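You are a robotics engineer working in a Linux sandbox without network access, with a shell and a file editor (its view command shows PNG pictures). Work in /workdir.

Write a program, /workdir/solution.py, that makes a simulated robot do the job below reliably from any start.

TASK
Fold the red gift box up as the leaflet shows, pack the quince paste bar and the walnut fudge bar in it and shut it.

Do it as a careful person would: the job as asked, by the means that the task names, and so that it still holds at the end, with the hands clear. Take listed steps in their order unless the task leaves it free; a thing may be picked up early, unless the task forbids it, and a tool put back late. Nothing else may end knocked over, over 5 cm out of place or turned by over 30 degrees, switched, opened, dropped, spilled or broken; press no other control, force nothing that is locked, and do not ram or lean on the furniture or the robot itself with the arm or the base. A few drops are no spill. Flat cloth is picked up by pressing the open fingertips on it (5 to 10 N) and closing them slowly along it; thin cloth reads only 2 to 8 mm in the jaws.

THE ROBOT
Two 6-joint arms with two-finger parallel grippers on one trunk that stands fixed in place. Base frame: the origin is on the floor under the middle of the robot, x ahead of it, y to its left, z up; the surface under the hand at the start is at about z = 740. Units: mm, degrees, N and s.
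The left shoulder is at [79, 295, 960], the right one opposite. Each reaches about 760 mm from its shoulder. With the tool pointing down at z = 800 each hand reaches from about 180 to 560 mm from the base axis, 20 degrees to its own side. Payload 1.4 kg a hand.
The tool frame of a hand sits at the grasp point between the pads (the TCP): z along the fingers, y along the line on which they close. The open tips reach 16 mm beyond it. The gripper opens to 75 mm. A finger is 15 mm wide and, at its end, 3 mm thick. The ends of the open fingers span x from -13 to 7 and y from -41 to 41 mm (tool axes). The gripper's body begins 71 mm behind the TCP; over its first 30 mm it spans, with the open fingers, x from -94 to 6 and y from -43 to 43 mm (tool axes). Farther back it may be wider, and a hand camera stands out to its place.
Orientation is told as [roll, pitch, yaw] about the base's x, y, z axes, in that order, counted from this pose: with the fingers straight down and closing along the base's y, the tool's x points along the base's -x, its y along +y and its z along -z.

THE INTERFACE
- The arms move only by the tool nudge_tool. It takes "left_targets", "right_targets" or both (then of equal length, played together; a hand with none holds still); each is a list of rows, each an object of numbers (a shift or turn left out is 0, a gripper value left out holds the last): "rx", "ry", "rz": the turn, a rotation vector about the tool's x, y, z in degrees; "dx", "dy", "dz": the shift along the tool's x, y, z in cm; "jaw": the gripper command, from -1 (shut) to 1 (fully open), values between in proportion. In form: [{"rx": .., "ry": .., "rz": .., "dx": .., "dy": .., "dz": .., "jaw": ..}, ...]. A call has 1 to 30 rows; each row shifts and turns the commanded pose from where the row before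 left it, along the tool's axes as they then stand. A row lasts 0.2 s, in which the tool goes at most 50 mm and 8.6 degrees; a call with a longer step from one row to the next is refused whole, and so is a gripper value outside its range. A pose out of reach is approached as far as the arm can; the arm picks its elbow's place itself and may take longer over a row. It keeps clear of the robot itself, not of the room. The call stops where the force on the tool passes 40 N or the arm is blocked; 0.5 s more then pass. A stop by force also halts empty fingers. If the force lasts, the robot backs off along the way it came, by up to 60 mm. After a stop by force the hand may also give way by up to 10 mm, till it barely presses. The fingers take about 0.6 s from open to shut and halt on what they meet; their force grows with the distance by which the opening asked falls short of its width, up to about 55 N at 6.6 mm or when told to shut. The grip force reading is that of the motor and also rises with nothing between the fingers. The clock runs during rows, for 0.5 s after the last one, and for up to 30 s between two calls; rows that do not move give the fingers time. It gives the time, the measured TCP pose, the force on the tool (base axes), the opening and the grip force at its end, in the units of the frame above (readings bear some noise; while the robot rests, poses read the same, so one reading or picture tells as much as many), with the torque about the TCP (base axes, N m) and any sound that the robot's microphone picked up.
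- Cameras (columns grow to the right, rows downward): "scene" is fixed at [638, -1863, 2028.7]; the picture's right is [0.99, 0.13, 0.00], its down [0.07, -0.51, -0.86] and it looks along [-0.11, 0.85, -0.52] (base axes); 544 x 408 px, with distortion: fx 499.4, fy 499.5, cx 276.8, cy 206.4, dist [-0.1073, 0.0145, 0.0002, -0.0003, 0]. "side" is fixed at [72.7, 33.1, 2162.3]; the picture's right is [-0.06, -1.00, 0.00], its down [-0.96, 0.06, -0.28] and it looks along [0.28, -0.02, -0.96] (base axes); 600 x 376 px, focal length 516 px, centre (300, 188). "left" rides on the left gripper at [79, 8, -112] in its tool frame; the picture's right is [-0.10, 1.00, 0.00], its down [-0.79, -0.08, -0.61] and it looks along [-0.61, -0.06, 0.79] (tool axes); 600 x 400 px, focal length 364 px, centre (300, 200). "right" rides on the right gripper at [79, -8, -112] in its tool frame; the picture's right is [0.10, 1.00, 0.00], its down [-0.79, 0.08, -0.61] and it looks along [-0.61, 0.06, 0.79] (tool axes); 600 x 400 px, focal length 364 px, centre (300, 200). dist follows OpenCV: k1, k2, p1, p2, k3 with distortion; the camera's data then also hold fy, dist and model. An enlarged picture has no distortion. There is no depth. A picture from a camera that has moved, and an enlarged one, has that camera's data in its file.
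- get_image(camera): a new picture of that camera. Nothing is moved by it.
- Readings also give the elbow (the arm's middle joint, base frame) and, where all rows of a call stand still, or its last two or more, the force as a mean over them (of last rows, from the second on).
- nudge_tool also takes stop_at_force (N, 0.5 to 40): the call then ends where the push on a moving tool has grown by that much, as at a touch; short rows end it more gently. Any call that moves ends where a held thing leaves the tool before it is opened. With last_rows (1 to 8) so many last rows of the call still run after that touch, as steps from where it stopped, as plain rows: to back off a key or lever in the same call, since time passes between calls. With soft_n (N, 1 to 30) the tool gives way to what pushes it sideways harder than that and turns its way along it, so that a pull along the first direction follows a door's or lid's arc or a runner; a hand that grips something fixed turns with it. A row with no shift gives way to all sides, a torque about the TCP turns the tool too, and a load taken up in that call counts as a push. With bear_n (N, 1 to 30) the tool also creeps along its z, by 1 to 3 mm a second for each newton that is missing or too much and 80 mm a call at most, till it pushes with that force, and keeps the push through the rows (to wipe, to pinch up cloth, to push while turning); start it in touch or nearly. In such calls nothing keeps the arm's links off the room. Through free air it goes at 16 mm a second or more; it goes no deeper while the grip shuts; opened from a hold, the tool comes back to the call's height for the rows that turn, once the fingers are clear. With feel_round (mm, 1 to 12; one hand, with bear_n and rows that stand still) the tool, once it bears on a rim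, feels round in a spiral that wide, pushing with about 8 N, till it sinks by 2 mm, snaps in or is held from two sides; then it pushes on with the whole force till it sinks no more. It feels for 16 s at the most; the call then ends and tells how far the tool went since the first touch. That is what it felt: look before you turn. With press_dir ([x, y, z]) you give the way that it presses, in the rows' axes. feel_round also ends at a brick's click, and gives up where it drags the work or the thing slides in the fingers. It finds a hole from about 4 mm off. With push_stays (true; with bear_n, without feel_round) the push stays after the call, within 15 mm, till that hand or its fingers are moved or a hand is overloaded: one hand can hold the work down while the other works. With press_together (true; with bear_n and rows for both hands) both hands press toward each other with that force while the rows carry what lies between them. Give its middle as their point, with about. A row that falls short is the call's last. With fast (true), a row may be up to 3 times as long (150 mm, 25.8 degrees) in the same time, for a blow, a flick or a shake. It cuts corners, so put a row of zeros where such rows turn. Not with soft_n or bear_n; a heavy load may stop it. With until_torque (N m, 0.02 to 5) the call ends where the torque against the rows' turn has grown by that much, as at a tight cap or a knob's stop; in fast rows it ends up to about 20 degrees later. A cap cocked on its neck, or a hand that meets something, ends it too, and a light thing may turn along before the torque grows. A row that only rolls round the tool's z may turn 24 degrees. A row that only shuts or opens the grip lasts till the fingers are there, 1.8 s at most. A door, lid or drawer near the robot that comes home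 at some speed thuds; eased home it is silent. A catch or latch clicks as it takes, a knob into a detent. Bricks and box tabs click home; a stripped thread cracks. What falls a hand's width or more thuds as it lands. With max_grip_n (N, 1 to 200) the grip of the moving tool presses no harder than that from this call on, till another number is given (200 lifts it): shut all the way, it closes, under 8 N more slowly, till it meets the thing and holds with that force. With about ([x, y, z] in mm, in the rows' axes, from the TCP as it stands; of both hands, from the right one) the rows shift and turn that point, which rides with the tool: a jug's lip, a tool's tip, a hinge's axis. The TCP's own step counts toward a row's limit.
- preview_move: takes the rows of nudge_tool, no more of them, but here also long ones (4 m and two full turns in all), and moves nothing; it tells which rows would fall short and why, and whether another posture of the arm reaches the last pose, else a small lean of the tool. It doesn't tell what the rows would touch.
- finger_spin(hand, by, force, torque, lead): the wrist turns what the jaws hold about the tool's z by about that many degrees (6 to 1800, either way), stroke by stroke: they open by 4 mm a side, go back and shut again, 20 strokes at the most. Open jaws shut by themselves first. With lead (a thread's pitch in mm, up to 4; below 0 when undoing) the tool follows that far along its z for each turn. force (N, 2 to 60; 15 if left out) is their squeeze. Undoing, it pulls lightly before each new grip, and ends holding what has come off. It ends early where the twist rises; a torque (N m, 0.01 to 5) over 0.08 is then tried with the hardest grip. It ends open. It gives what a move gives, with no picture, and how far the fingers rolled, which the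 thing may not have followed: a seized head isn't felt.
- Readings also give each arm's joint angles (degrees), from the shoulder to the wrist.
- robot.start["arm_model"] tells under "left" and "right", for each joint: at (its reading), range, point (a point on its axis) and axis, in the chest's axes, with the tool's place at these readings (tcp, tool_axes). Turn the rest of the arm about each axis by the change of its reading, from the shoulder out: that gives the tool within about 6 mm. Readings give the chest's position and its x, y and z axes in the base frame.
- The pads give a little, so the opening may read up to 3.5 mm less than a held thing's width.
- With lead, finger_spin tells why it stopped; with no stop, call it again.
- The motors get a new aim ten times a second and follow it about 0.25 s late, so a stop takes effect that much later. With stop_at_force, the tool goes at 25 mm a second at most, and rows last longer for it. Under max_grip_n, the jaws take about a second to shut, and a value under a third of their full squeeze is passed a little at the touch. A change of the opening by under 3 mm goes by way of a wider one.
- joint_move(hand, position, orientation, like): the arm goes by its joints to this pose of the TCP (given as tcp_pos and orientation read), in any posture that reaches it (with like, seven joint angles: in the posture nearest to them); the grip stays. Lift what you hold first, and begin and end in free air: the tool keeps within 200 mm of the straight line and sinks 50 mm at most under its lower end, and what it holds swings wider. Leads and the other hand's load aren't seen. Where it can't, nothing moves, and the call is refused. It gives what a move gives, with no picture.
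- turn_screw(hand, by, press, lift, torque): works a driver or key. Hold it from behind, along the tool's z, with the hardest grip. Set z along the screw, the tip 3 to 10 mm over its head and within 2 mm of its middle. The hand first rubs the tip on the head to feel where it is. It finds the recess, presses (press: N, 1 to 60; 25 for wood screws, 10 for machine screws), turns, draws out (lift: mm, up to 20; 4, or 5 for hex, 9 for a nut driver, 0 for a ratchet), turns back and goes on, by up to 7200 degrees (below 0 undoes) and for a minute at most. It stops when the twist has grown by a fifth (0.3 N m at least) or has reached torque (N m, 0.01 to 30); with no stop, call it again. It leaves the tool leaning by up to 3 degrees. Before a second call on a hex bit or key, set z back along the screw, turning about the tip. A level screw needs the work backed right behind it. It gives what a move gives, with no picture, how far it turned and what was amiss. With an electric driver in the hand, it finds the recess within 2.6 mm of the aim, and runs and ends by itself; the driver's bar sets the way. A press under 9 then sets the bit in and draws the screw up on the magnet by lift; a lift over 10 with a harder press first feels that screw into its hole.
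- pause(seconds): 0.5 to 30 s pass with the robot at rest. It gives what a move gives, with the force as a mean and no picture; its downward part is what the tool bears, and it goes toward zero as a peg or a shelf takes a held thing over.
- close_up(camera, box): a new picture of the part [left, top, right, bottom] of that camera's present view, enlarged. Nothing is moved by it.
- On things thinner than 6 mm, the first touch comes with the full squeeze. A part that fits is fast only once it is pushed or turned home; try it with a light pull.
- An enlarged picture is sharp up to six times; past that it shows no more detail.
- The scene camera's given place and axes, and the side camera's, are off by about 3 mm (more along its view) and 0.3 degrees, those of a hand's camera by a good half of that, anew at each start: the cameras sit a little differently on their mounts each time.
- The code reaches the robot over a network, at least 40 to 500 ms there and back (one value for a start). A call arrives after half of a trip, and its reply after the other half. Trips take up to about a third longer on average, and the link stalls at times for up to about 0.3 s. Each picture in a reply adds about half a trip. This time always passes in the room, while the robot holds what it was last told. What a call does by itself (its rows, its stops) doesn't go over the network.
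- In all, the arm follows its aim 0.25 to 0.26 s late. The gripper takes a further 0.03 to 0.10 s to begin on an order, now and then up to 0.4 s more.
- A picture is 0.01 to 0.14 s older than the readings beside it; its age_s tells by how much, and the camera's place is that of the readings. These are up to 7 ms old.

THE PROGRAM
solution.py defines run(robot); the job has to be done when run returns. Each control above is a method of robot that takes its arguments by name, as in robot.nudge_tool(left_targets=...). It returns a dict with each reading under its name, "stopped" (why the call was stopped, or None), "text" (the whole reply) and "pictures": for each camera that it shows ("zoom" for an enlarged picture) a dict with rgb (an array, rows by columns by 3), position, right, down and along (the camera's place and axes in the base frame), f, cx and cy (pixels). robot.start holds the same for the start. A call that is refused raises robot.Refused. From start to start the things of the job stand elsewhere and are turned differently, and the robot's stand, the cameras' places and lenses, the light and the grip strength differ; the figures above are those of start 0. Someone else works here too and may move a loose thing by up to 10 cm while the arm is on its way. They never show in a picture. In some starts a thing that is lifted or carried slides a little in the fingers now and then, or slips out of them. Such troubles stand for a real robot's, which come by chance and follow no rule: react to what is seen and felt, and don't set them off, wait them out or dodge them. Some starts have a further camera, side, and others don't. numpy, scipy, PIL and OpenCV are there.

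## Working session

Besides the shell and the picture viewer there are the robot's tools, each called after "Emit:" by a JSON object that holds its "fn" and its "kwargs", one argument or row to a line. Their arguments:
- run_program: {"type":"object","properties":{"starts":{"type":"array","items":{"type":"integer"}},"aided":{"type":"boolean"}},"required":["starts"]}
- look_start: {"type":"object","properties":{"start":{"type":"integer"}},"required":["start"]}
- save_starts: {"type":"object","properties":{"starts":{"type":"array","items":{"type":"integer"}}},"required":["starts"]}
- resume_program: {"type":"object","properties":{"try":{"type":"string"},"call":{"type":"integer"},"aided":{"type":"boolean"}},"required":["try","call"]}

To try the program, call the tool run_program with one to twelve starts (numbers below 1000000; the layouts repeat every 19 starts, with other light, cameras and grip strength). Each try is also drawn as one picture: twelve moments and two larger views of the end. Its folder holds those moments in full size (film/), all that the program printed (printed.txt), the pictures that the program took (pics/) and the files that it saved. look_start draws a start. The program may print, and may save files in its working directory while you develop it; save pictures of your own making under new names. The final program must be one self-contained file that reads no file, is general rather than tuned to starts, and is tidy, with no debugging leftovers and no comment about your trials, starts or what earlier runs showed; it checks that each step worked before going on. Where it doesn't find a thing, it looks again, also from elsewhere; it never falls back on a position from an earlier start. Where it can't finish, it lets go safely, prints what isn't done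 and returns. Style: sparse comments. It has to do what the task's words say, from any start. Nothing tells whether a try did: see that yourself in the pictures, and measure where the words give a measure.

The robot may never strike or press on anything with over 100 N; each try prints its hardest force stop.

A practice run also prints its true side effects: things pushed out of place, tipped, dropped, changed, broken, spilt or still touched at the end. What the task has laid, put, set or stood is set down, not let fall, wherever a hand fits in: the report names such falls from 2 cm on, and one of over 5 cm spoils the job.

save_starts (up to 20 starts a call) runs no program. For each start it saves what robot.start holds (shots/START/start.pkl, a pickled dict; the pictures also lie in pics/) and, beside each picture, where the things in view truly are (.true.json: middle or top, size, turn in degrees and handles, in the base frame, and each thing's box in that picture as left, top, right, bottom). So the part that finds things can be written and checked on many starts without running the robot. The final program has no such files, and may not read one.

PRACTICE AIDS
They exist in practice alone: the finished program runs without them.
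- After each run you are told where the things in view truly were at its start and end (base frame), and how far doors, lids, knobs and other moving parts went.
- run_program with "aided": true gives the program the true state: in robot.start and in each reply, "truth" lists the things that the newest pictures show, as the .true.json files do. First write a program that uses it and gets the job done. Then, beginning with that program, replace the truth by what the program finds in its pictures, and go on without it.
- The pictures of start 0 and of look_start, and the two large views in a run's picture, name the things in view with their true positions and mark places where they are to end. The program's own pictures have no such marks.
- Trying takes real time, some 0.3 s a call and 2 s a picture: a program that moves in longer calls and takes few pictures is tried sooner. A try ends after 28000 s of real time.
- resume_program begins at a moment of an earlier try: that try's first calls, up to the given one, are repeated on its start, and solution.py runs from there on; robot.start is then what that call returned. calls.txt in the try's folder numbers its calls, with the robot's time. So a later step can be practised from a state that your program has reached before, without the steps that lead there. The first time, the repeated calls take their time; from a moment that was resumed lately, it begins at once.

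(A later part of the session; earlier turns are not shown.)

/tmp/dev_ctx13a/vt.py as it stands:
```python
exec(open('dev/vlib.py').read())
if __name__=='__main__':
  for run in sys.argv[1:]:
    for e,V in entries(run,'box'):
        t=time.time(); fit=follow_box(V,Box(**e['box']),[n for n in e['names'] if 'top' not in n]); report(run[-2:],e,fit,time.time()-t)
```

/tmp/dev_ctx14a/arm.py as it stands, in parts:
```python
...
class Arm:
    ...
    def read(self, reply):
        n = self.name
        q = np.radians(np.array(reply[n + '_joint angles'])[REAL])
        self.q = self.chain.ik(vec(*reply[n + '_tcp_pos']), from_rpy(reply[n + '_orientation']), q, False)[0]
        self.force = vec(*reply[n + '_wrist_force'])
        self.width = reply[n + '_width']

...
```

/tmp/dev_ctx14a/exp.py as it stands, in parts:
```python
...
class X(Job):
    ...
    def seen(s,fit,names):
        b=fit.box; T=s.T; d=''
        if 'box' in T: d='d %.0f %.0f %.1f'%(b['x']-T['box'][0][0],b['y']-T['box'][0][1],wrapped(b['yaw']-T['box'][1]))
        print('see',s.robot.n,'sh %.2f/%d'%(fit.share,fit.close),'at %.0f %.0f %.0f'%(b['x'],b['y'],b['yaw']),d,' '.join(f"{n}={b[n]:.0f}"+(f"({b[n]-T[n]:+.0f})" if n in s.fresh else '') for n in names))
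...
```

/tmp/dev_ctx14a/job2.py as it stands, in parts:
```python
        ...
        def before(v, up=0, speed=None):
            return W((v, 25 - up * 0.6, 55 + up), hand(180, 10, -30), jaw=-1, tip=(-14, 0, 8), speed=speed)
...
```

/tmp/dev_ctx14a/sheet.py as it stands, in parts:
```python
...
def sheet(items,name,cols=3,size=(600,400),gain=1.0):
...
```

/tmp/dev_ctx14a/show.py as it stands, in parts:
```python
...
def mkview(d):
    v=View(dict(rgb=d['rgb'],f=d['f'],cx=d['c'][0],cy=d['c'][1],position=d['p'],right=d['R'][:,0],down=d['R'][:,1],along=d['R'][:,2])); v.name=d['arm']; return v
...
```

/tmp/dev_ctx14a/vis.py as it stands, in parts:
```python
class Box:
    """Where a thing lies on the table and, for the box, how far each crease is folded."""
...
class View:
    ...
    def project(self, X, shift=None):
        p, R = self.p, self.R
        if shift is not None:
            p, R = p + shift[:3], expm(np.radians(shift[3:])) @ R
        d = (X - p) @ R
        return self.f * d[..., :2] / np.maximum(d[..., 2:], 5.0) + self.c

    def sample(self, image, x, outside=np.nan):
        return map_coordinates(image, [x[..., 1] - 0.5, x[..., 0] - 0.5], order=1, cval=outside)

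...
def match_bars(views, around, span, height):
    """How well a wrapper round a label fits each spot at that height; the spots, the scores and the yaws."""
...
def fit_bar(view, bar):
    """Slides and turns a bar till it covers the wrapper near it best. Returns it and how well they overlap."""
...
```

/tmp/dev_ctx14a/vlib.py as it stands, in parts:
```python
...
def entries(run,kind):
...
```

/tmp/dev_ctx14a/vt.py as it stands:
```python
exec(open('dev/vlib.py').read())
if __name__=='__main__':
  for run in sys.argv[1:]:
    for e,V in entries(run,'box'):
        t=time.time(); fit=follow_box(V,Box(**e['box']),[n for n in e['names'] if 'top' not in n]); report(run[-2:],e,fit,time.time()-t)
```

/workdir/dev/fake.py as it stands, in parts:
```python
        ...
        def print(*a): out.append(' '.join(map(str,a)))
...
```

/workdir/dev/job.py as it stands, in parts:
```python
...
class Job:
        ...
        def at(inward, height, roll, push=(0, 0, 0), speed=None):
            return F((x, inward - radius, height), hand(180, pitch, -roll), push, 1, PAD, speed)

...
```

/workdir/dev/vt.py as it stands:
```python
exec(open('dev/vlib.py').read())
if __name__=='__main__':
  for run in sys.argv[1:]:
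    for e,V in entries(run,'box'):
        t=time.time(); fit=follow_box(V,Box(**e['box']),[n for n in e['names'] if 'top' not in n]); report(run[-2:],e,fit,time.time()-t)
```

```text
truly, at the end (base frame, mm): red gift box middle [425.0, -6.0, 741.0], turned -92.0 degrees; quince paste bar middle [432.0, -5.0, 752.0], turned -90.0 degrees; red gift box inside top [429.0, -6.0, 743.0], turned -92.0 degrees; walnut fudge bar middle [433.0, -5.0, 771.0], turned -93.0 degrees; red gift box right wall top middle [421.0, -91.0, 807.0], turned to 80.8 degrees (shut 90.0, open 0.0); red gift box left wall top middle [428.0, 79.0, 807.0], turned to 82.7 degrees (shut 90.0, open 0.0); red gift box right front ear middle [388.0, -90.0, 774.0], turned to 89.5 degrees (shut 90.0, open 0.0); red gift box right outer wall middle [421.0, -95.0, 774.0], turned to 89.6 degrees (shut 90.0, open 0.0); red gift box right lid wing middle [423.0, -83.0, 780.0], turned to 89.7 degrees (shut 90.0, open 0.0); red gift box right inner wall middle [421.0, -87.0, 776.0], turned to 98.5 degrees (shut 90.0, open 0.0); red gift box left front ear middle [396.0, 80.0, 774.0], turned to 89.5 degrees (shut 90.0, open 0.0); red gift box left lid wing middle [430.0, 71.0, 780.0], turned to 89.3 degrees (shut 90.0, open 0.0); red gift box left outer wall middle [429.0, 82.0, 774.0], turned to 89.6 degrees (shut 90.0, open 0.0); red gift box left inner wall middle [428.0, 75.0, 775.0], turned to 96.6 degrees (shut 90.0, open 0.0); red gift box right back ear middle [451.0, -92.0, 772.0], turned to 89.5 degrees (shut 90.0, open 0.0); red gift box left back ear middle [458.0, 78.0, 772.0], turned to 89.5 degrees (shut 90.0, open 0.0)
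truly, parts that move: red gift box right front ear turns from 90 (shut) to 0 (open) degrees: -0 at the start, -36.5 to 152.3 on the way, 89.5 at the end; red gift box left back ear turns from 90 (shut) to 0 (open) degrees: 0 at the start, -23.8 to 153.5 on the way, 89.5 at the end; red gift box right outer wall turns from 90 (shut) to 0 (open) degrees: -0 at the start, -0 to 89.9 on the way, 89.6 at the end; red gift box left lid wing turns from 90 (shut) to 0 (open) degrees: 0 at the start, 0 to 152.7 on the way, 89.3 at the end; red gift box right wall top turns from 90 (shut) to 0 (open) degrees: 0 at the start, 0 to 95.5 on the way, 80.8 at the end; red gift box left wall top turns from 90 (shut) to 0 (open) degrees: 0 at the start, 0 to 96.8 on the way, 82.7 at the end; red gift box left outer wall turns from 90 (shut) to 0 (open) degrees: -0 at the start, -0 to 89.9 on the way, 89.6 at the end; red gift box left inner wall turns from 90 (shut) to 0 (open) degrees: 0 at the start, 0 to 109.9 on the way, 96.6 at the end
0 t 731.6 real 1477
tuck gripped l 312 tip (-38 60 188) err (0 -2 -1) F (-3 -5 0) w1.9 | bearL=89 wingL=89 topR=81 topL=83 outerL=90 innerL=97 back=85 lid=2.1 bearR=89 fearL=89 tuck=10 wingR=90 box 429,-8,741 -93 0
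lid held l 313 tip (-37 63 185) err (-1 0 2) F (-2 -6 9) w1.9 | bearL=89 wingL=89 topR=81 topL=83 outerL=90 innerL=97 back=85 lid=0.8 bearR=89 fearL=89 tuck=9 wingR=90 box 429,-8,742 -93 0
== lean left -2 [502.  27. 905.]
tuck l 314 tip (-39 67 167) err (1 3 -1) F (0 -1 5) w1.9 | bearL=89 wingL=89 topR=81 topL=83 outerL=90 innerL=97 front=86 back=85 lid=0.6 fearL=89 tuck=98 wingR=90 box 430,-8,748 -93 7
lid free l 318 tip (-84 -9 211) err (-1 3 0) F (2 1 0) w25.1 | bearL=89 wingL=89 topR=81 topL=83 outerL=90 innerL=97 front=86 back=85 lid=1.3 fearL=89 tuck=56 wingR=90 box 428,-9,741 -92 0
see 321 sh 0.85/966 at 427 2 -91 d -1 11 1.2 back=85 lid=1 tuck=56(-1)
MARK shut_lid 321 t 759.8 real 1533
astride l 323 tip (-21 68 165) err (0 -3 -3) F (-1 3 4) w60.7 | bearL=90 wingL=89 topR=81 topL=83 outerL=90 innerL=97 front=86 back=86 lid=15 bearR=90 tuck=94 wingR=90 box 428,-9,741 -92 0
gathered l 324 tip (-19 41 145) err (-1 -8 -3) F (1 4 5) w35.2 | bearL=90 wingL=89 topR=81 topL=83 outerL=90 innerL=97 front=86 back=87 lid=13 fearL=90 tuck=126 wingR=90 box 428,-9,741 -92 0
see 325 sh 0.88/387 at 427 2 -91 d -1 11 1.0 lid=13(-0) tuck=128(+2)
in l 326 tip (-15 -18 88) err (-3 7 7) F (1 1 3) w37.7 | fearR=90 wingL=89 topR=81 topL=83 outerL=90 innerL=97 front=86 back=91 lid=71 fearL=90 tuck=118 wingR=90 box 427,-8,741 -92 0
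open l 327 tip (-15 -17 80) err (-2 -3 3) F (-1 1 4) w74.8 | fearR=90 wingL=89 topR=81 topL=83 outerL=90 innerL=97 innerR=98 front=85 lid=78 fearL=90 tuck=98 wingR=90 box 427,-7,741 -92 0
see 328 sh 0.91/360 at 425 5 -91 d -2 12 1.5 lid=77(-0) tuck=99(+1)
close l 329 tip (-16 -22 61) err (0 3 6) F (-6 -1 17) w74.5 | fearR=90 wingL=89 topR=81 topL=83 outerL=90 innerL=97 innerR=98 front=85 lid=91 fearL=90 tuck=88 wingR=90 box 425,-6,741 -92 0
held l 330 tip (-16 -22 61) err (0 3 6) F (-4 -2 15) w74.7 | fearR=90 wingL=89 topR=81 topL=83 outerL=90 innerL=97 innerR=98 front=85 lid=92 fearL=90 tuck=88 wingR=90 box 425,-6,741 -92 0
off l 331 tip (-17 -20 136) err (1 1 1) F (0 0 -2) w74.8 | fearR=90 wingL=89 topR=81 topL=83 outerL=90 innerL=97 innerR=98 front=85 lid=91 fearL=90 tuck=88 wingR=90 box 425,-6,741 -92 0
see 334 sh 0.90/753 at 422 5 -91 d -3 11 1.1 back=91 lid=93 tuck=99
The box is folded, packed and shut.
real time 1612.1 calls 334
```

```bash
cd /workdir; cut -c1-200 runs/085_start22/printed.txt | grep -v '== lean' | head -90
```

```text
cal {'x': np.float64(436.49352859943434), 'y': np.float64(-124.03754119857837), 'yaw': np.float64(-98.44483498909352)} ([427.0, -131.0, 741.0], -100.0, 0) [[-2.3, 0.8, -1.2, 4.8, -0.2, 1.4, 9.3, -1.7,
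{'quince paste bar': (array([451.7, 309.7, 740. ]), 47, np.float32(0.8), ([458.0, 297.0, 749.0], 46.0)), 'walnut fudge bar': (array([ 544.3, -424.3,  740. ]), 144, np.float32(0.49), ([523.0, -435.0, 7
MARK clear_quince_paste_bar_away 31 t 73.3 real 124
bar 33 quince moved 2 at 452 309 46 ([458.0, 297.0, 749.0], 46.0)
over bar l 35 tip (-438 -50 35) err (1 -2 -3) F (1 -3 2) w75.1 |  box 427,-131,741 -100 0
bar 36 quince moved 6 at 453 308 48 ([458.0, 297.0, 749.0], 46.0)
gripped l 38 tip (-440 -53 6) err (3 2 1) F (0 0 4) w51.5 |  box 427,-131,741 -100 0
down l 41 tip (-515 -132 7) err (-1 4 0) F (1 0 6) w51.5 |  box 427,-131,741 -100 0
bar 43 quince moved 4 at 388 400 16 ([395.0, 388.0, 749.0], 14.0)
see 47 sh 0.92/512 at 436 -124 -99 d 9 7 1.5 
MARK clear_walnut_fudge_bar_away 47 t 100.3 real 172
MARK lay_blank_ready 47 t 100.3 real 172
slide l 49 tip (-157 -62 14) err (2 -1 2) F (-2 -1 2) w0.0 |  box 427,-131,741 -100 0
slide r 49 tip (104 142 16) err (-1 -2 0) F (0 0 1) w0.0 |  box 427,-131,741 -100 0
glance 51 3 gain 141 of 164654
slide l 52 tip (-145 -60 1) err (-4 -2 -3) F (-3 -3 1) w0.0 |  box 429,-133,742 -101 0
slide r 52 tip (95 137 2) err (-2 -3 -4) F (5 -5 6) w0.0 |  box 429,-133,742 -101 0
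slide l 53 tip (-189 -34 5) err (-6 -7 -7) F (-1 0 4) w0.0 |  box 407,22,742 -164 0
slide r 53 tip (77 117 -1) err (-4 1 -1) F (-2 1 1) w0.0 |  box 407,22,742 -164 0
slide l 54 tip (-227 -51 79) err (-1 -2 1) F (1 0 -3) w0.0 | outerR=-0.9 fearL=0.7 bearL=0.5 bearR=0.8 box 391,9,742 -163 0
slide r 54 tip (72 115 82) err (-3 1 -2) F (1 1 -1) w0.0 | outerR=-0.9 fearL=0.7 bearL=0.5 bearR=0.8 box 391,9,742 -163 0
see 57 sh 0.82/588 at 397 15 -161 d 6 6 2.1 
see 60 sh 0.83/591 at 397 14 -161 d 6 5 1.9 
slide l 62 tip (-151 -76 13) err (-1 1 3) F (0 0 1) w0.0 | fearL=0.7 bearL=0.5 bearR=0.8 box 391,9,742 -163 0
slide r 62 tip (75 227 12) err (-1 1 4) F (-2 0 0) w0.0 | fearL=0.7 bearL=0.5 bearR=0.8 box 391,9,742 -163 0
glance 64 0 gain 0 of 150731
slide l 65 tip (-146 -72 -1) err (0 5 -1) F (-3 -6 8) w0.0 | fearL=0.7 bearL=0.5 bearR=0.8 box 391,11,742 -163 0
slide r 65 tip (71 214 -1) err (-1 9 -1) F (4 2 2) w0.0 | fearL=0.7 bearL=0.5 bearR=0.8 box 391,11,742 -163 0
slide l 66 tip (-146 -70 0) err (-35 20 -2) F (0 0 10) w0.0 | bearL=0.5 bearR=0.8 box 394,16,742 -164 0
slide r 66 tip (73 213 -1) err (0 -6 -1) F (0 3 2) w0.0 | bearL=0.5 bearR=0.8 box 394,16,742 -164 0
slide l 67 tip (-190 -61 79) err (-2 -1 1) F (0 -1 -1) w0.0 | bearL=0.5 bearR=0.8 box 394,16,742 -164 0
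slide r 67 tip (88 219 83) err (-4 -1 -3) F (2 -1 -2) w0.0 | bearL=0.5 bearR=0.8 box 394,16,742 -164 0
see 70 sh 0.82/588 at 400 22 -163 d 6 6 1.4 
slide l 72 tip (-149 -75 12) err (-3 0 4) F (-1 1 1) w0.0 | bearL=0.5 bearR=0.8 box 394,16,742 -164 0
slide r 72 tip (78 225 13) err (-2 1 3) F (0 -1 1) w0.1 | bearL=0.5 bearR=0.8 box 394,16,742 -164 0
glance 74 0 gain 0 of 149776
slide l 75 tip (-144 -68 -1) err (-1 4 -1) F (-4 -3 11) w0.0 | bearL=0.5 bearR=0.8 box 395,21,742 -164 0
slide r 75 tip (73 214 -1) err (1 11 -1) F (4 1 1) w0.1 | bearL=0.5 bearR=0.8 box 395,21,742 -164 0
slide l 76 tip (-143 -70 0) err (-31 18 -2) F (0 -2 9) w0.0 | bearL=0.5 bearR=0.8 box 397,22,742 -166 0
slide r 76 tip (72 214 -1) err (-2 0 -1) F (-5 2 4) w0.1 | bearL=0.5 bearR=0.8 box 397,22,742 -166 0
slide l 77 tip (-179 -67 79) err (-2 0 1) F (0 0 -1) w0.0 | bearL=0.5 bearR=0.7 box 400,22,742 -167 0
slide r 77 tip (83 225 82) err (-4 1 -2) F (2 -1 -2) w0.1 | bearL=0.5 bearR=0.7 box 400,22,742 -167 0
see 80 sh 0.82/563 at 405 28 -165 d 5 6 2.0 
MARK raise_back_wall 80 t 157.3 real 287
glance 83 6 gain 801 of 83145
hold l 84 tip (34 -77 -3) err (-7 2 2) F (1 -4 27) w0.2 |  box 400,22,742 -167 0
engaged r 86 tip (14 273 0) err (0 3 -2) F (3 5 2) w75.1 | bearR=0.7 box 400,22,742 -167 0
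scoop up r 87 tip (14 270 47) err (0 -4 1) F (1 9 -1) w75.1 | back=5 lid=8 tuck=4 box 400,22,742 -167 0
scoop r 88 tip (14 289 23) err (-1 0 3) F (4 -1 1) w75.1 | tuck=1.1 box 400,22,742 -167 0
engaged r 90 tip (15 273 0) err (-1 3 -2) F (4 5 0) w75.1 | bearR=0.7 tuck=1.1 box 400,22,742 -167 0
under r 91 tip (14 258 34) err (0 -4 1) F (3 -2 1) w75.1 | front=3 back=4 lid=4 tuck=1.3 box 400,22,744 -167 3
whole r 93 tip (22 161 237) err (-3 3 -1) F (1 1 -2) w75.1 | outerL=4 bearR=0.7 front=35 back=12 lid=10 tuck=2.5 box 398,31,773 -167 35
hold l 97 tip (19 -15 -2) err (4 -3 2) F (1 -5 21) w0.2 | outerL=0.7 bearL=0.5 bearR=0.7 front=13 back=13 lid=10 tuck=3 box 399,23,741 -166 0
curl top r 98 tip (27 10 208) err (-5 5 4) F (3 3 -1) w75.1 | outerL=0.7 bearL=0.5 bearR=0.7 front=13 back=93 lid=10 tuck=4 box 399,23,741 -166 0
curl off r 99 tip (22 165 27) err (-2 3 0) F (3 -1 1) w0.1 | outerL=0.7 bearR=0.7 front=13 back=43 lid=0.8 tuck=1.4 box 399,23,741 -166 0
pushed 135 r 100 tip (18 12 36) err (-5 -1 3) F (2 5 8) w0.1 | bearL=-2.3 bearR=-2.3 front=13 back=136 lid=-3 box 399,23,741 -166 0
pushed 141 r 101 tip (18 9 32) err (-5 -4 -1) F (4 6 15) w0.1 | bearL=-12 bearR=-12 front=13 back=141 lid=-9 box 399,23,741 -166 0
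pushed 142 r 102 tip (18 8 31) err (-5 -3 1) F (4 7 15) w0.1 | bearL=-16 bearR=-16 front=13 back=143 lid=-11 box 399,23,741 -166 0
pushed 143 r 103 tip (18 8 30) err (-5 -3 2) F (3 7 18) w0.1 | bearL=-20 bearR=-20 front=13 back=144 lid=-13 box 399,23,741 -166 0
pushed 145 r 104 tip (18 7 28) err (-5 -2 3) F (3 8 18) w0.1 | bearL=-25 bearR=-25 front=13 back=146 lid=-15 box 399,23,741 -166 0
held 146 r 106 tip (18 6 28) err (-5 -1 3) F (2 7 17) w0.1 | bearL=-28 bearR=-28 front=13 back=147 lid=-17 box 399,23,741 -166 0
back off r 109 tip (13 136 81) err (-3 1 4) F (0 1 -3) w0.1 | bearL=-13 bearR=-13 front=13 back=86 lid=-4 tuck=-1.3 box 399,23,741 -166 0
see 113 sh 0.87/611 at 404 27 -165 d 5 4 1.1 back=86(+0) front=11(-2) lid=-5(-1) bearL=-13 bearR=-13(-0)
MARK raise_front_wall 113 t 238.3 real 464
glance 117 11 gain 6147 of 168141
hold r 119 tip (28 23 0) err (1 -1 -1) F (4 0 20) w0.0 | bearL=-13 bearR=-13 front=13 back=73 lid=-4 box 399,23,741 -166 0
pushed 134 l 120 tip (16 -21 34) err (-1 5 6) F (3 -8 8) w0.0 | fearR=-6 fearL=-6 bearL=-13 bearR=-13 front=138 back=73 lid=-4 box 399,23,741 -167 0
pushed 142 l 121 tip (16 -18 28) err (-1 7 4) F (3 -9 13) w0.0 | fearR=-20 fearL=-20 bearL=-13 bearR=-13 front=145 back=73 lid=-4 box 399,23,741 -167 0
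held 143 l 123 tip (15 -17 27) err (0 6 4) F (3 -7 9) w0.0 | fearR=-28 fearL=-28 bearL=-13 bearR=-13 front=147 back=73 lid=-4 box 399,23,741 -167 0
front off l 127 tip (21 -141 86) err (-2 -1 -1) F (1 1 -2) w0.0 | fearR=-13 fearL=-13 bearR=-13 front=86 back=73 lid=-4 tuck=-1.3 box 399,23,741 -167 0
see 130 sh 0.94/753 at 405 30 -165 d 6 7 2.1 back=72(-0) front=87(+1) lid=-4(+0) fearL=-13(-0) fearR=-12(+1)
MARK turn_box 130 t 282.9 real 545
gripped r 132 tip (38 -61 46) err (1 1 2) F (0 0 3) w2.6 | fearR=-13 fearL=-13 bearL=-13 bearR=-13 front=91 back=72 lid=-4 box 399,25,742 -166 0
turned r 133 tip (33 -48 46) err (-1 1 2) F (2 -4 1) w2.6 | fearR=-13 fearL=-13 outerL=0.5 bearL=-13 bearR=-13 front=90 back=72 lid=-5 box 420,-14,742 -91 1
see 137 sh 0.95/703 at 427 -7 -90 d 7 7 1.4 back=72 front=86 lid=-5
MARK fold_right_ears_in 137 t 304.7 real 585
glance 141 3 gain 5242 of 143790
pin l 142 tip (-39 -11 -4) err (-3 5 3) F (-2 -5 24) w0.0 | fearR=-13 fearL=-13 bearL=-13 front=86 back=72 lid=-5 box 420,-14,741 -91 0
bearR r 144 tip (44 59 31) err (1 -13 -7) F (1 -2 2) w0.1 | fearR=-13 fearL=-13 bearL=-13 bearR=24 front=86 back=80 lid=-4 box 420,-15,741 -91 0
bearR off r 145 tip (169 42 76) err (-1 1 3) F (0 0 -3) w0.1 | fearR=-13 fearL=-13 bearL=-13 bearR=21 front=86 back=80 box 420,-15,741 -91 0
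fearR r 147 tip (48 -26 21) err (4 7 2) F (0 3 -2) w0.1 | fearR=149 fearL=-13 bearL=-13 bearR=21 front=77 back=80 lid=-4 box 421,-15,741 -91 0
fearR off r 148 tip (170 -17 79) err (0 2 0) F (0 0 -2) w0.1 | fearR=87 fearL=-13 bearL=-13 bearR=21 front=77 back=80 lid=-4 box 421,-15,741 -91 0
see 150 sh 0.93/136 at 428 -5 -90 d 7 10 1.1 front=76(-0) back=80(+0) fearR=86(-1) bearR=20(-1)
bearR r 153 tip (37 53 27) err (5 -8 -3) F (1 -3 1) w0.2 | innerR=0.5 topR=0.7 fearR=87 fearL=-13 bearL=-1.2 bearR=129 front=76 back=15 box 419,-16,741 -93 0
bearR off r 154 tip (166 46 76) err (-1 0 3) F (-1 -1 -3) w0.2 | innerR=0.5 topR=0.7 fearR=87 fearL=-13 bearL=-2.2 bearR=75 front=76 back=25 box 419,-16,741 -93 0
see 156 sh 0.91/238 at 426 -7 -92 d 6 9 1.1 front=76(-0) back=26(+1) fearR=86(-1) bearR=74(-1)
bearR r 159 tip (43 60 10) err (-1 8 15) F (1 -5 3) w0.0 | innerR=0.5 topR=0.7 fearR=87 fearL=-13 bearR=115 front=76 back=2.4 box 420,-16,741 -93 0
bearR off r 160 tip (165 69 76) err (0 1 3) F (0 0 -1) w0.0 | innerR=0.5 topR=0.7 fearR=87 fearL=-13 bearL=-0.9 bearR=74 front=76 back=11 box 421,-16,741 -93 0
see 162 sh 0.86/234 at 428 -7 -92 d 7 9 1.4 front=76(-0) back=12(+1) fearR=86(-2) bearR=72(-1)
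bearR r 165 tip (42 60 7) err (1 12 17) F (2 -4 4) w0.0 | innerR=0.5 topR=0.7 fearR=87 fearL=-13 bearR=120 front=76 back=2.3 box 422,-16,741 -92 0
```

```bash
cd /workdir; cat dev/vlib.py; cat dev/show.py; for s in 23 28 30; do echo ---- $s; grep -E '^bar|over bar|coax|Starting' runs/085_start$s/printed.txt | head -14 | cut -c1-160; done
```

```text
"""vision test on recorded views: vt.py RUN.. """
exec(open('dev/show.py').read().split("if __name__")[0])
def entries(run,kind):
    f=glob.glob(f'runs/{run}*/seen.pkl')[0]; st=pickle.load(open(f.replace('seen','log'),'rb'))[0][2]
    if 'arm_model' not in st: st=pickle.load(open('shots/%s/start.pkl'%f.split('start')[1].split('/')[0],'rb'))
    arms={h:Arm(h,st) for h in ('left','right')}
    for e in pickle.load(open(f,'rb')):
        if e['kind']!=kind: continue
        for h,a in arms.items(): a.cal=e['cal'][h]; a.width,a.q=e['hands'][h][2:]
        V=[mkview(d) for d in e['views']]
        for v,d in zip(V,e['views']): v.cover(arms['left'].solids()+arms['right'].solids()); v.arm=arms[v.name]; v.q=d['q']; v.side=d['side']
        yield e,V
def report(run,e,fit,t):
    b,T=fit.box,truebox(e)
    print(run,e['n'],'%.1fs'%t,'sh %.2f/%d'%(fit.share,fit.close),'d %.0f %.0f %.1f'%(b['x']-T['x'],b['y']-T['y'],wrapped(b['yaw']-T['yaw'])),
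      ' '.join(f"{n}={b[n]:.0f}"+(f"({b[n]-T[n]:+.0f})" if n in e['fresh'] else '')+('!!' if n in e['fresh'] and abs(b[n]-T[n])>5 else '') for n in e['names']))
"""show.py RUN kind [indices]: contact sheet of recorded views with the true model drawn in"""
import sys,glob,pickle,numpy as np,cv2
exec(open('dev/lib.py').read())
def load(run):
    return pickle.load(open(glob.glob(f'runs/{run}*/seen.pkl')[0],'rb'))
def mkview(d):
    v=View(dict(rgb=d['rgb'],f=d['f'],cx=d['c'][0],cy=d['c'][1],position=d['p'],right=d['R'][:,0],down=d['R'][:,1],along=d['R'][:,2])); v.name=d['arm']; return v
def truebox(e):
    c,y,_=e['T']['box']; return Box(c[0],c[1],y,**{k:v for k,v in e['T'].items() if k in PANELS})
def wire(im,v,box,shift=None,col=(0,255,255),k=1):
    for name,(R,t) in box.panels.items():
        P=np.array([(u,w,CARD/2) for u,w in PANELS[name][3]])@R.T+t
        cv2.polylines(im,[np.int32((v.project(P,shift)*k-.5)*8)],True,col,1,cv2.LINE_AA,3)
def sheet(ims,cols=3,out='pics/s.png'):
    h,w=ims[0].shape[:2]; ims=ims+[np.zeros_like(ims[0])]*(-len(ims)%cols)
    cv2.imwrite(out,np.vstack([np.hstack(ims[i:i+cols]) for i in range(0,len(ims),cols)])[...,::-1])
if __name__=='__main__':
    S=[e for e in load(sys.argv[1]) if e['kind'] in sys.argv[2].split(',')]
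    if len(sys.argv)>3: S=[S[int(i)] for i in sys.argv[3].split(',')]
    ims=[]
    for i,e in enumerate(S):
        for d in e['views']:
            v=mkview(d); im=v.rgb.copy()
            if e['kind']=='covered':
                p,R=e['hands'][v.name][:2]
                for x in v.project(p+np.array(e['names'])@R.T): cv2.circle(im,tuple(np.int32(x)),1,(0,255,0),-1)
            elif len(sys.argv)<5: wire(im,v,truebox(e))
            cv2.putText(im,f"{i} n{e['n']} {v.name}",(5,15),0,.5,(0,255,0),1); ims.append(im)
    sheet(ims,min(3,len(ims)))
---- 23
bar 33 quince moved 6 at 453 308 96 ([452.0, 294.0, 749.0], -84.0)
over bar l 35 tip (-179 296 31) err (3 0 1) F (-2 -1 -1) w75.2 |  box 434,-36,741 -34 0
bar 36 quince moved 4 at 454 308 95 ([452.0, 294.0, 749.0], -84.0)
bar 43 quince moved 9 at 455 423 18 ([454.0, 412.0, 749.0], 18.0)
bar 220 quince moved 4 at 453 422 17 ([454.0, 412.0, 749.0], 18.0)
over bar l 222 tip (-427 25 33) err (-1 -1 -1) F (1 -4 0) w74.9 | front=86 outerL=90 bearL=90 fearR=90 outerR=90 topR=80 innerR=99 tuck=-0.9 bearR=90 box 414,-6
bar 223 quince moved 4 at 454 422 18 ([454.0, 412.0, 749.0], 18.0)
bar 241 walnut moved 105 at 486 -399 70 ([475.0, -403.0, 749.0], -110.0)
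bar 246 walnut moved 104 at 486 -399 71 ([475.0, -403.0, 749.0], -110.0)
bar 251 walnut moved 102 at 486 -399 70 ([475.0, -403.0, 749.0], -110.0)
bar 256 walnut moved 102 at 486 -399 71 ([475.0, -403.0, 749.0], -110.0)
bar 261 walnut moved 104 at 486 -400 70 ([475.0, -403.0, 749.0], -110.0)
bar 266 walnut moved 102 at 486 -400 70 ([475.0, -403.0, 749.0], -110.0)
bar 271 walnut moved 102 at 486 -399 70 ([475.0, -403.0, 749.0], -110.0)
---- 28
bar 68 walnut moved 107 at 323 -144 100 ([328.0, -154.0, 749.0], -80.0)
bar 74 walnut moved 101 at 322 -145 100 ([328.0, -154.0, 749.0], -80.0)
bar 80 walnut moved 107 at 321 -145 98 ([328.0, -154.0, 749.0], -80.0)
bar 83 walnut moved 10 at 321 -145 101 ([328.0, -154.0, 749.0], -80.0)
over bar r 85 tip (222 -150 37) err (1 -2 -5) F (1 -3 1) w75.0 |  box 361,122,741 -64 0
bar 89 walnut moved 104 at 321 -146 100 ([328.0, -154.0, 749.0], -80.0)
bar 96 walnut moved 102 at 321 -145 100 ([328.0, -154.0, 749.0], -80.0)
Starting over: the right hand cannot reach [ 316. -115.  822.] miss 0 q [ 34.   9. 130.  35. 103. 118.] low 159
Starting over: the right hand cannot reach [ 316. -115.  822.] miss 0 q [ 34.   9. 130.  35. 103. 118.] low 159
Starting over: the right hand cannot reach [ 316. -115.  822.] miss 0 q [ 34.   9. 130.  35. 103. 118.] low 159
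Starting over: the right hand cannot reach [ 316. -115.  822.] miss 0 q [ 34.   9. 130.  35. 103. 118.] low 159
Starting over: the right hand cannot reach [ 316. -115.  822.] miss 0 q [ 34.   9. 130.  35. 103. 118.] low 159
Starting over: the right hand cannot reach [ 316. -115.  822.] miss 0 q [ 34.   9. 130.  35. 103. 118.] low 159
Starting over: the right hand cannot reach [ 316. -115.  822.] miss 0 q [ 34.   9. 130.  35. 103. 118.] low 159
---- 30
bar 36 quince moved 8 at 483 348 118 ([485.0, 343.0, 749.0], -61.0)
over bar l 38 tip (-203 188 31) err (2 7 1) F (-1 -3 1) w75.0 |  box 420,75,741 -59 0
bar 39 quince moved 4 at 484 351 118 ([485.0, 343.0, 749.0], -61.0)
bar 46 quince moved 10 at 502 422 16 ([501.0, 420.0, 749.0], 17.0)
bar 55 walnut moved 105 at 333 -223 86 ([338.0, -223.0, 749.0], 87.0)
bar 60 walnut moved 106 at 332 -223 88 ([338.0, -223.0, 749.0], 87.0)
bar 65 walnut moved 102 at 333 -223 87 ([338.0, -223.0, 749.0], 87.0)
bar 70 walnut moved 101 at 333 -224 87 ([338.0, -223.0, 749.0], 87.0)
bar 75 walnut moved 102 at 333 -223 86 ([338.0, -223.0, 749.0], 87.0)
bar 80 walnut moved 100 at 333 -224 86 ([338.0, -223.0, 749.0], 87.0)
bar 85 walnut moved 106 at 332 -224 85 ([338.0, -223.0, 749.0], 87.0)
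bar 90 walnut moved 107 at 333 -224 87 ([338.0, -223.0, 749.0], 87.0)
Starting over: the walnut fudge bar cannot be taken
bar 104 walnut moved 102 at 333 -223 88 ([338.0, -223.0, 749.0], 87.0)
```

```bash
cd /workdir; cat > dev/t56.py <<'P'
exec(open('dev/vlib.py').read())
ims=[]
for run in ('085_start23','085_start28','085_start30'):
    k=0
    for e,V in entries(run,'bar'):
        if 'walnut' not in e['names']: continue
        v=V[0]; st=e['bars'][e['names']][2]; before=Box(**st)
        grid,scores,yaws=match_bars([v],before.t,110,19); _,top,_,(i,j)=cv2.minMaxLoc(scores)
        bar,ov=fit_bar(v,Box(*grid[j,i,:2],yaws[j,i]))
        print(run,e['n'],'score %.2f overlap %.2f'%(top,ov),'table',np.median(v.smooth[(v.hidden==0)&(v.red<.42)],axis=0))
        if k==0: ims+=[v.rgb.copy(),np.dstack([v.wrapper*255,v.hidden*255,v.wrapper*255]).astype('u1')]
        k+=1
        if k>3: break
sheet(ims,2,'/tmp/v.png')
P
python3 dev/t56.py
```

```text
085_start23 238 score 0.32 overlap 0.62 table [218.9 206.  187.3]
085_start23 241 score 0.86 overlap 0.92 table [200.9 188.4 170.1]
085_start23 243 score 0.30 overlap 0.66 table [214.8 202.1 183.6]
085_start23 246 score 0.88 overlap 0.92 table [206.  193.2 174.4]
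085_start28 65 score 0.44 overlap 0.88 table [175.1 163.2 150. ]
085_start28 68 score 0.90 overlap 0.92 table [188.9 175.4 160.5]
085_start28 71 score 0.42 overlap 0.84 table [193.8 180.7 166.3]
085_start28 74 score 0.87 overlap 0.92 table [180.7 167.8 153.5]
085_start30 52 score 0.40 overlap 0.94 table [175.8 173.3 166.3]
085_start30 55 score 0.94 overlap 0.93 table [158.8 154.9 145.1]
085_start30 57 score 0.36 overlap 0.94 table [192.8 190.1 182.2]
085_start30 60 score 0.92 overlap 0.93 table [168.6 164.6 154.4]
```

View /tmp/v.png

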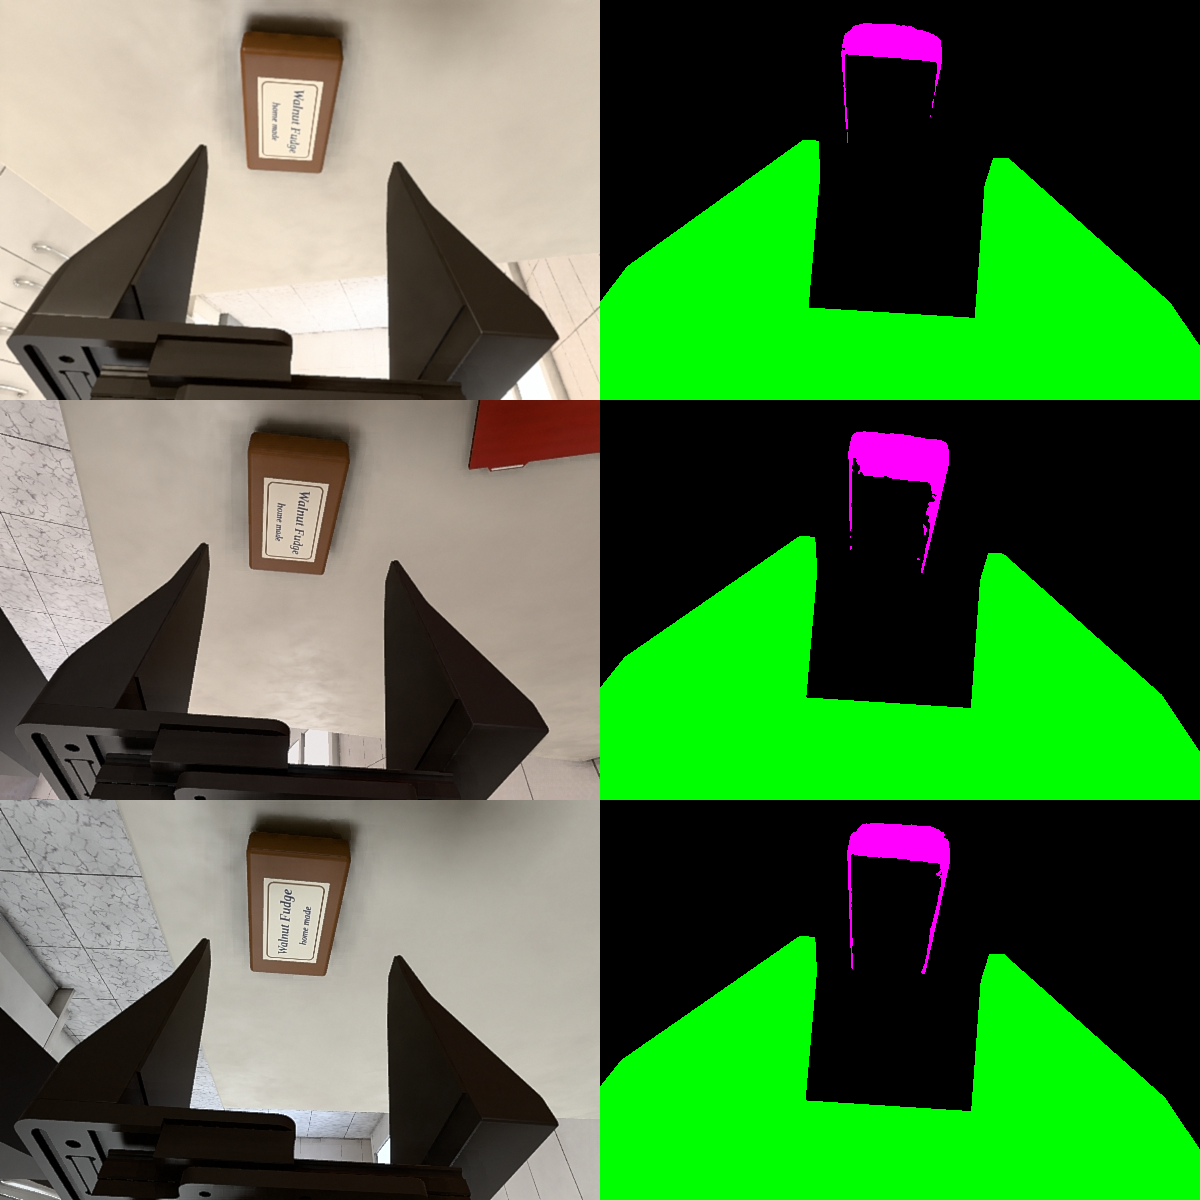

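```bash
cd /workdir; cat > dev/t57.py <<'P'
exec(open('dev/vlib.py').read())
import os
D=[]
for f in sorted(glob.glob('runs/08[3-5]*/seen.pkl')):
    run=f.split('/')[1]; k={}
    for e,V in entries(run,'bar'):
        n=e['names']; k[n]=k.get(n,0)+1
        if k[n]>6: continue
        v=V[0]; D.append((run,e['n'],n,dict(rgb=v.rgb,f=v.f,c=v.c,p=v.p,R=v.R,arm=v.name,hidden=v.hidden),e['bars'][n][2]))
pickle.dump(D,open('/tmp/bars.pkl','wb')); print(len(D))
for run,n,name,d,st in D:
    v=mkview(d); v.hidden=d['hidden']; b=Box(**st)
    r,g,bl=np.moveaxis(v.tint,2,0)
    out=[]
    for u,w in ((36,0),(-36,0),(0,21),(0,-21),(0,0)):
        x=v.project(b.at(u,w,19)); 
        t=[float(v.sample(c,x[None],0)[0]) for c in (r,g,bl)]
        out.append('%.2f %.2f %.2f'%(t[0],(t[0]-t[2])/(t[0]+.1),(t[1]-t[2])/(t[0]+.1)))
    if 'wal' in name: print(run[:3],run[9:],n,'h%.0f'%(v.p[2]-740),' | '.join(out))
P
python3 dev/t57.py
```

```text
112
083 14 38 h189 0.49 0.51 0.24 | 0.66 0.45 0.20 | 0.65 0.41 0.17 | 0.64 0.43 0.20 | 1.14 0.01 0.01
083 14 45 h210 0.53 0.68 0.37 | 0.00 0.00 0.00 | 0.93 0.06 0.04 | 0.72 0.33 0.15 | 1.10 0.04 0.03
083 14 238 h189 0.52 0.64 0.33 | 0.89 0.11 0.06 | 1.06 0.07 0.03 | 0.44 0.66 0.36 | 0.88 0.07 0.05
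083 21 248 h185 0.45 0.77 0.10 | 0.74 0.64 0.03 | 0.64 0.70 0.06 | 0.67 0.67 0.05 | 0.64 0.69 0.05
083 21 263 h164 0.45 0.76 0.09 | 0.72 0.65 0.04 | 0.58 0.74 0.07 | 0.61 0.71 0.06 | 0.56 0.70 0.07
083 21 278 h166 0.45 0.76 0.10 | 0.73 0.64 0.03 | 0.60 0.71 0.07 | 0.63 0.70 0.06 | 0.62 0.69 0.06
083 21 293 h164 0.41 0.76 0.10 | 0.67 0.64 0.04 | 0.59 0.70 0.07 | 0.63 0.70 0.05 | 0.62 0.71 0.07
083 25 28 h191 0.51 0.59 0.29 | 0.60 0.63 0.32 | 0.59 0.56 0.27 | 0.45 0.68 0.37 | 1.20 0.01 0.02
083 25 35 h208 0.48 0.69 0.37 | 0.00 0.00 0.00 | 0.55 0.68 0.36 | 0.66 0.53 0.26 | 1.24 0.05 0.05
083 26 30 h191 0.41 0.57 0.26 | 0.57 0.56 0.26 | 0.58 0.52 0.23 | 0.57 0.57 0.26 | 1.12 0.02 0.02
083 26 37 h206 0.52 0.51 0.21 | 0.00 0.00 0.00 | 0.53 0.53 0.25 | 0.67 0.48 0.21 | 1.12 0.03 0.03
083 26 232 h183 0.54 0.53 0.23 | 0.57 0.56 0.26 | 0.44 0.57 0.26 | 0.63 0.54 0.25 | 0.93 0.05 0.04
083 27 214 h206 0.64 0.44 0.19 | 0.55 0.59 0.29 | 0.69 0.46 0.21 | 0.39 0.68 0.36 | 1.16 0.01 0.01
083 27 229 h206 0.65 0.45 0.19 | 0.55 0.61 0.30 | 0.68 0.47 0.21 | 0.38 0.69 0.36 | 1.16 0.02 0.02
084 20 33 h186 0.53 0.45 0.20 | 0.63 0.41 0.17 | 1.06 0.04 0.02 | 0.54 0.23 0.10 | 1.19 0.02 0.02
084 20 36 h132 0.36 0.65 0.33 | 0.62 0.44 0.20 | 0.46 0.45 0.21 | 0.36 0.60 0.32 | 0.87 0.04 0.04
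084 20 43 h184 0.42 0.15 0.10 | 0.56 0.66 0.36 | 0.57 0.61 0.31 | 0.60 0.67 0.35 | 0.55 0.62 0.32
084 20 46 h296 1.08 0.01 0.01 | 1.25 0.04 0.03 | 0.60 0.59 0.30 | 0.65 0.55 0.26 | 1.28 0.03 0.03
084 20 300 h181 0.61 0.36 0.18 | 0.70 0.29 0.15 | 0.47 0.70 0.38 | 0.60 0.63 0.32 | 0.96 0.07 0.06
084 20 303 h136 0.45 0.69 0.37 | 0.70 0.56 0.26 | 0.39 0.72 0.39 | 0.40 0.67 0.36 | 0.79 0.09 0.06
084 37 75 h181 0.50 0.55 0.27 | 0.63 0.54 0.26 | 0.63 0.48 0.23 | 0.57 0.59 0.30 | 1.17 0.01 0.02
084 37 78 h138 0.45 0.61 0.31 | 0.56 0.58 0.30 | 0.45 0.55 0.28 | 0.48 0.64 0.34 | 1.04 0.00 0.01
084 37 85 h186 0.64 -0.09 -0.08 | 0.65 0.61 0.34 | 0.60 0.48 0.26 | 0.63 0.51 0.28 | 0.58 0.51 0.27
085 23 238 h184 0.60 0.31 0.10 | 0.68 0.24 0.10 | 0.66 0.27 0.10 | 0.59 0.36 0.14 | 0.89 -0.03 -0.02
085 23 241 h299 0.55 0.61 0.30 | 0.77 0.28 0.12 | 0.68 0.35 0.17 | 0.67 0.28 0.13 | 1.02 -0.02 -0.02
085 23 243 h185 0.60 0.32 0.11 | 0.67 0.30 0.11 | 0.67 0.29 0.10 | 0.63 0.32 0.12 | 1.07 -0.01 -0.00
085 23 246 h298 0.56 0.61 0.30 | 0.65 0.51 0.22 | 0.64 0.44 0.20 | 0.61 0.38 0.17 | 1.10 -0.01 -0.00
085 23 248 h185 0.60 0.32 0.11 | 0.66 0.30 0.11 | 0.66 0.28 0.10 | 0.61 0.34 0.12 | 1.01 -0.03 -0.01
085 23 251 h299 0.56 0.62 0.31 | 0.64 0.52 0.23 | 0.70 0.35 0.16 | 0.67 0.27 0.11 | 1.04 -0.02 -0.01
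085 24 255 h182 0.41 0.60 0.29 | 0.57 0.58 0.28 | 0.81 0.20 0.10 | 0.43 0.53 0.26 | 1.03 0.04 0.03
085 24 258 h139 0.67 0.49 0.22 | 0.47 0.61 0.31 | 0.39 0.61 0.31 | 0.40 0.66 0.34 | 0.78 0.08 0.05
085 28 65 h183 0.53 0.46 0.20 | 0.65 0.36 0.13 | 1.20 0.04 0.02 | 0.55 0.18 0.08 | 0.83 -0.05 -0.04
085 28 68 h341 0.58 0.60 0.29 | 0.61 0.54 0.24 | 0.97 0.11 0.05 | 0.64 0.20 0.08 | 0.91 -0.00 0.00
085 28 71 h186 0.55 0.45 0.19 | 0.64 0.34 0.12 | 0.64 0.34 0.13 | 0.55 0.50 0.21 | 0.82 -0.04 -0.03
085 28 74 h341 0.58 0.60 0.28 | 0.61 0.53 0.24 | 0.62 0.45 0.21 | 0.54 0.47 0.21 | 1.08 0.01 0.01
085 28 77 h185 0.55 0.47 0.20 | 0.65 0.33 0.12 | 0.65 0.36 0.13 | 0.61 0.42 0.17 | 1.21 0.01 0.01
085 28 80 h341 0.58 0.60 0.29 | 0.61 0.53 0.23 | 0.59 0.56 0.26 | 0.56 0.54 0.25 | 1.22 0.01 0.02
085 30 52 h180 0.57 0.35 0.14 | 0.68 0.36 0.14 | 0.66 0.26 0.10 | 0.56 0.51 0.24 | 1.23 0.03 0.03
085 30 55 h340 0.52 0.61 0.29 | 0.63 0.56 0.27 | 0.76 0.24 0.11 | 0.61 0.33 0.15 | 1.24 0.02 0.02
085 30 57 h182 0.56 0.34 0.13 | 0.68 0.34 0.14 | 0.68 0.28 0.11 | 0.66 0.39 0.16 | 1.22 0.03 0.03
085 30 60 h338 0.52 0.61 0.30 | 0.64 0.55 0.27 | 0.57 0.52 0.25 | 0.57 0.56 0.27 | 1.23 0.02 0.02
085 30 62 h182 0.56 0.35 0.14 | 0.68 0.35 0.14 | 0.68 0.29 0.11 | 0.65 0.39 0.16 | 1.23 0.03 0.03
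085 30 65 h339 0.53 0.60 0.29 | 0.64 0.56 0.27 | 0.59 0.55 0.27 | 0.59 0.58 0.28 | 1.24 0.02 0.02
085 32 36 h182 0.50 0.55 0.24 | 0.52 0.58 0.27 | 0.36 0.64 0.32 | 0.61 0.55 0.25 | 0.88 0.04 0.03
085 32 39 h139 0.39 0.63 0.29 | 0.69 0.53 0.24 | 0.48 0.62 0.30 | 0.45 0.61 0.29 | 0.97 0.03 0.02
085 32 46 h187 0.53 0.52 0.22 | 0.43 0.57 0.27 | 0.41 0.59 0.28 | 0.61 0.52 0.23 | 0.94 0.05 0.04
085 32 264 h182 0.54 0.52 0.22 | 0.40 0.60 0.28 | 0.42 0.57 0.26 | 0.60 0.53 0.24 | 0.88 0.06 0.04
085 32 267 h137 0.43 0.57 0.25 | 0.73 0.48 0.20 | 0.35 0.62 0.29 | 0.36 0.61 0.29 | 0.66 0.06 0.04
085 34 39 h123 0.58 0.58 0.27 | 0.87 0.18 0.08 | 0.69 0.31 0.15 | 0.59 0.53 0.26 | 1.21 0.02 0.02
085 34 42 h91 0.79 0.03 0.01 | 1.12 -0.02 -0.01 | 1.12 -0.02 -0.01 | 0.97 0.00 -0.00 | 1.06 -0.01 -0.00
085 34 45 h236 0.87 0.02 0.01 | 1.02 0.00 0.00 | 1.00 0.01 0.01 | 0.98 0.02 0.01 | 0.97 0.01 -0.00
085 34 48 h182 0.52 0.57 0.27 | 0.60 0.62 0.31 | 0.60 0.54 0.27 | 0.51 0.66 0.35 | 1.20 0.01 0.01
085 34 51 h134 0.60 0.63 0.31 | 0.51 0.69 0.37 | 0.47 0.64 0.34 | 0.46 0.73 0.39 | 0.91 0.03 0.03
085 34 58 h183 0.52 0.66 0.35 | 0.60 0.58 0.28 | 0.51 0.66 0.34 | 0.58 0.52 0.25 | 1.00 0.03 0.02
085 56 58 h179 0.50 0.56 0.25 | 0.60 0.55 0.26 | 0.59 0.49 0.21 | 0.54 0.61 0.30 | 1.15 0.01 0.01
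085 56 61 h139 0.48 0.61 0.29 | 0.54 0.57 0.27 | 0.47 0.56 0.25 | 0.49 0.64 0.32 | 1.00 0.02 0.02
085 56 68 h184 0.57 0.65 0.33 | 0.54 0.61 0.28 | 0.52 0.68 0.35 | 0.61 0.58 0.28 | 1.15 0.01 0.02
085 56 264 h177 0.56 0.64 0.31 | 0.53 0.63 0.31 | 0.53 0.70 0.36 | 0.59 0.59 0.28 | 1.14 0.02 0.03
085 56 267 h139 0.44 0.69 0.35 | 0.65 0.54 0.24 | 0.50 0.70 0.37 | 0.52 0.64 0.33 | 1.02 0.02 0.02
```

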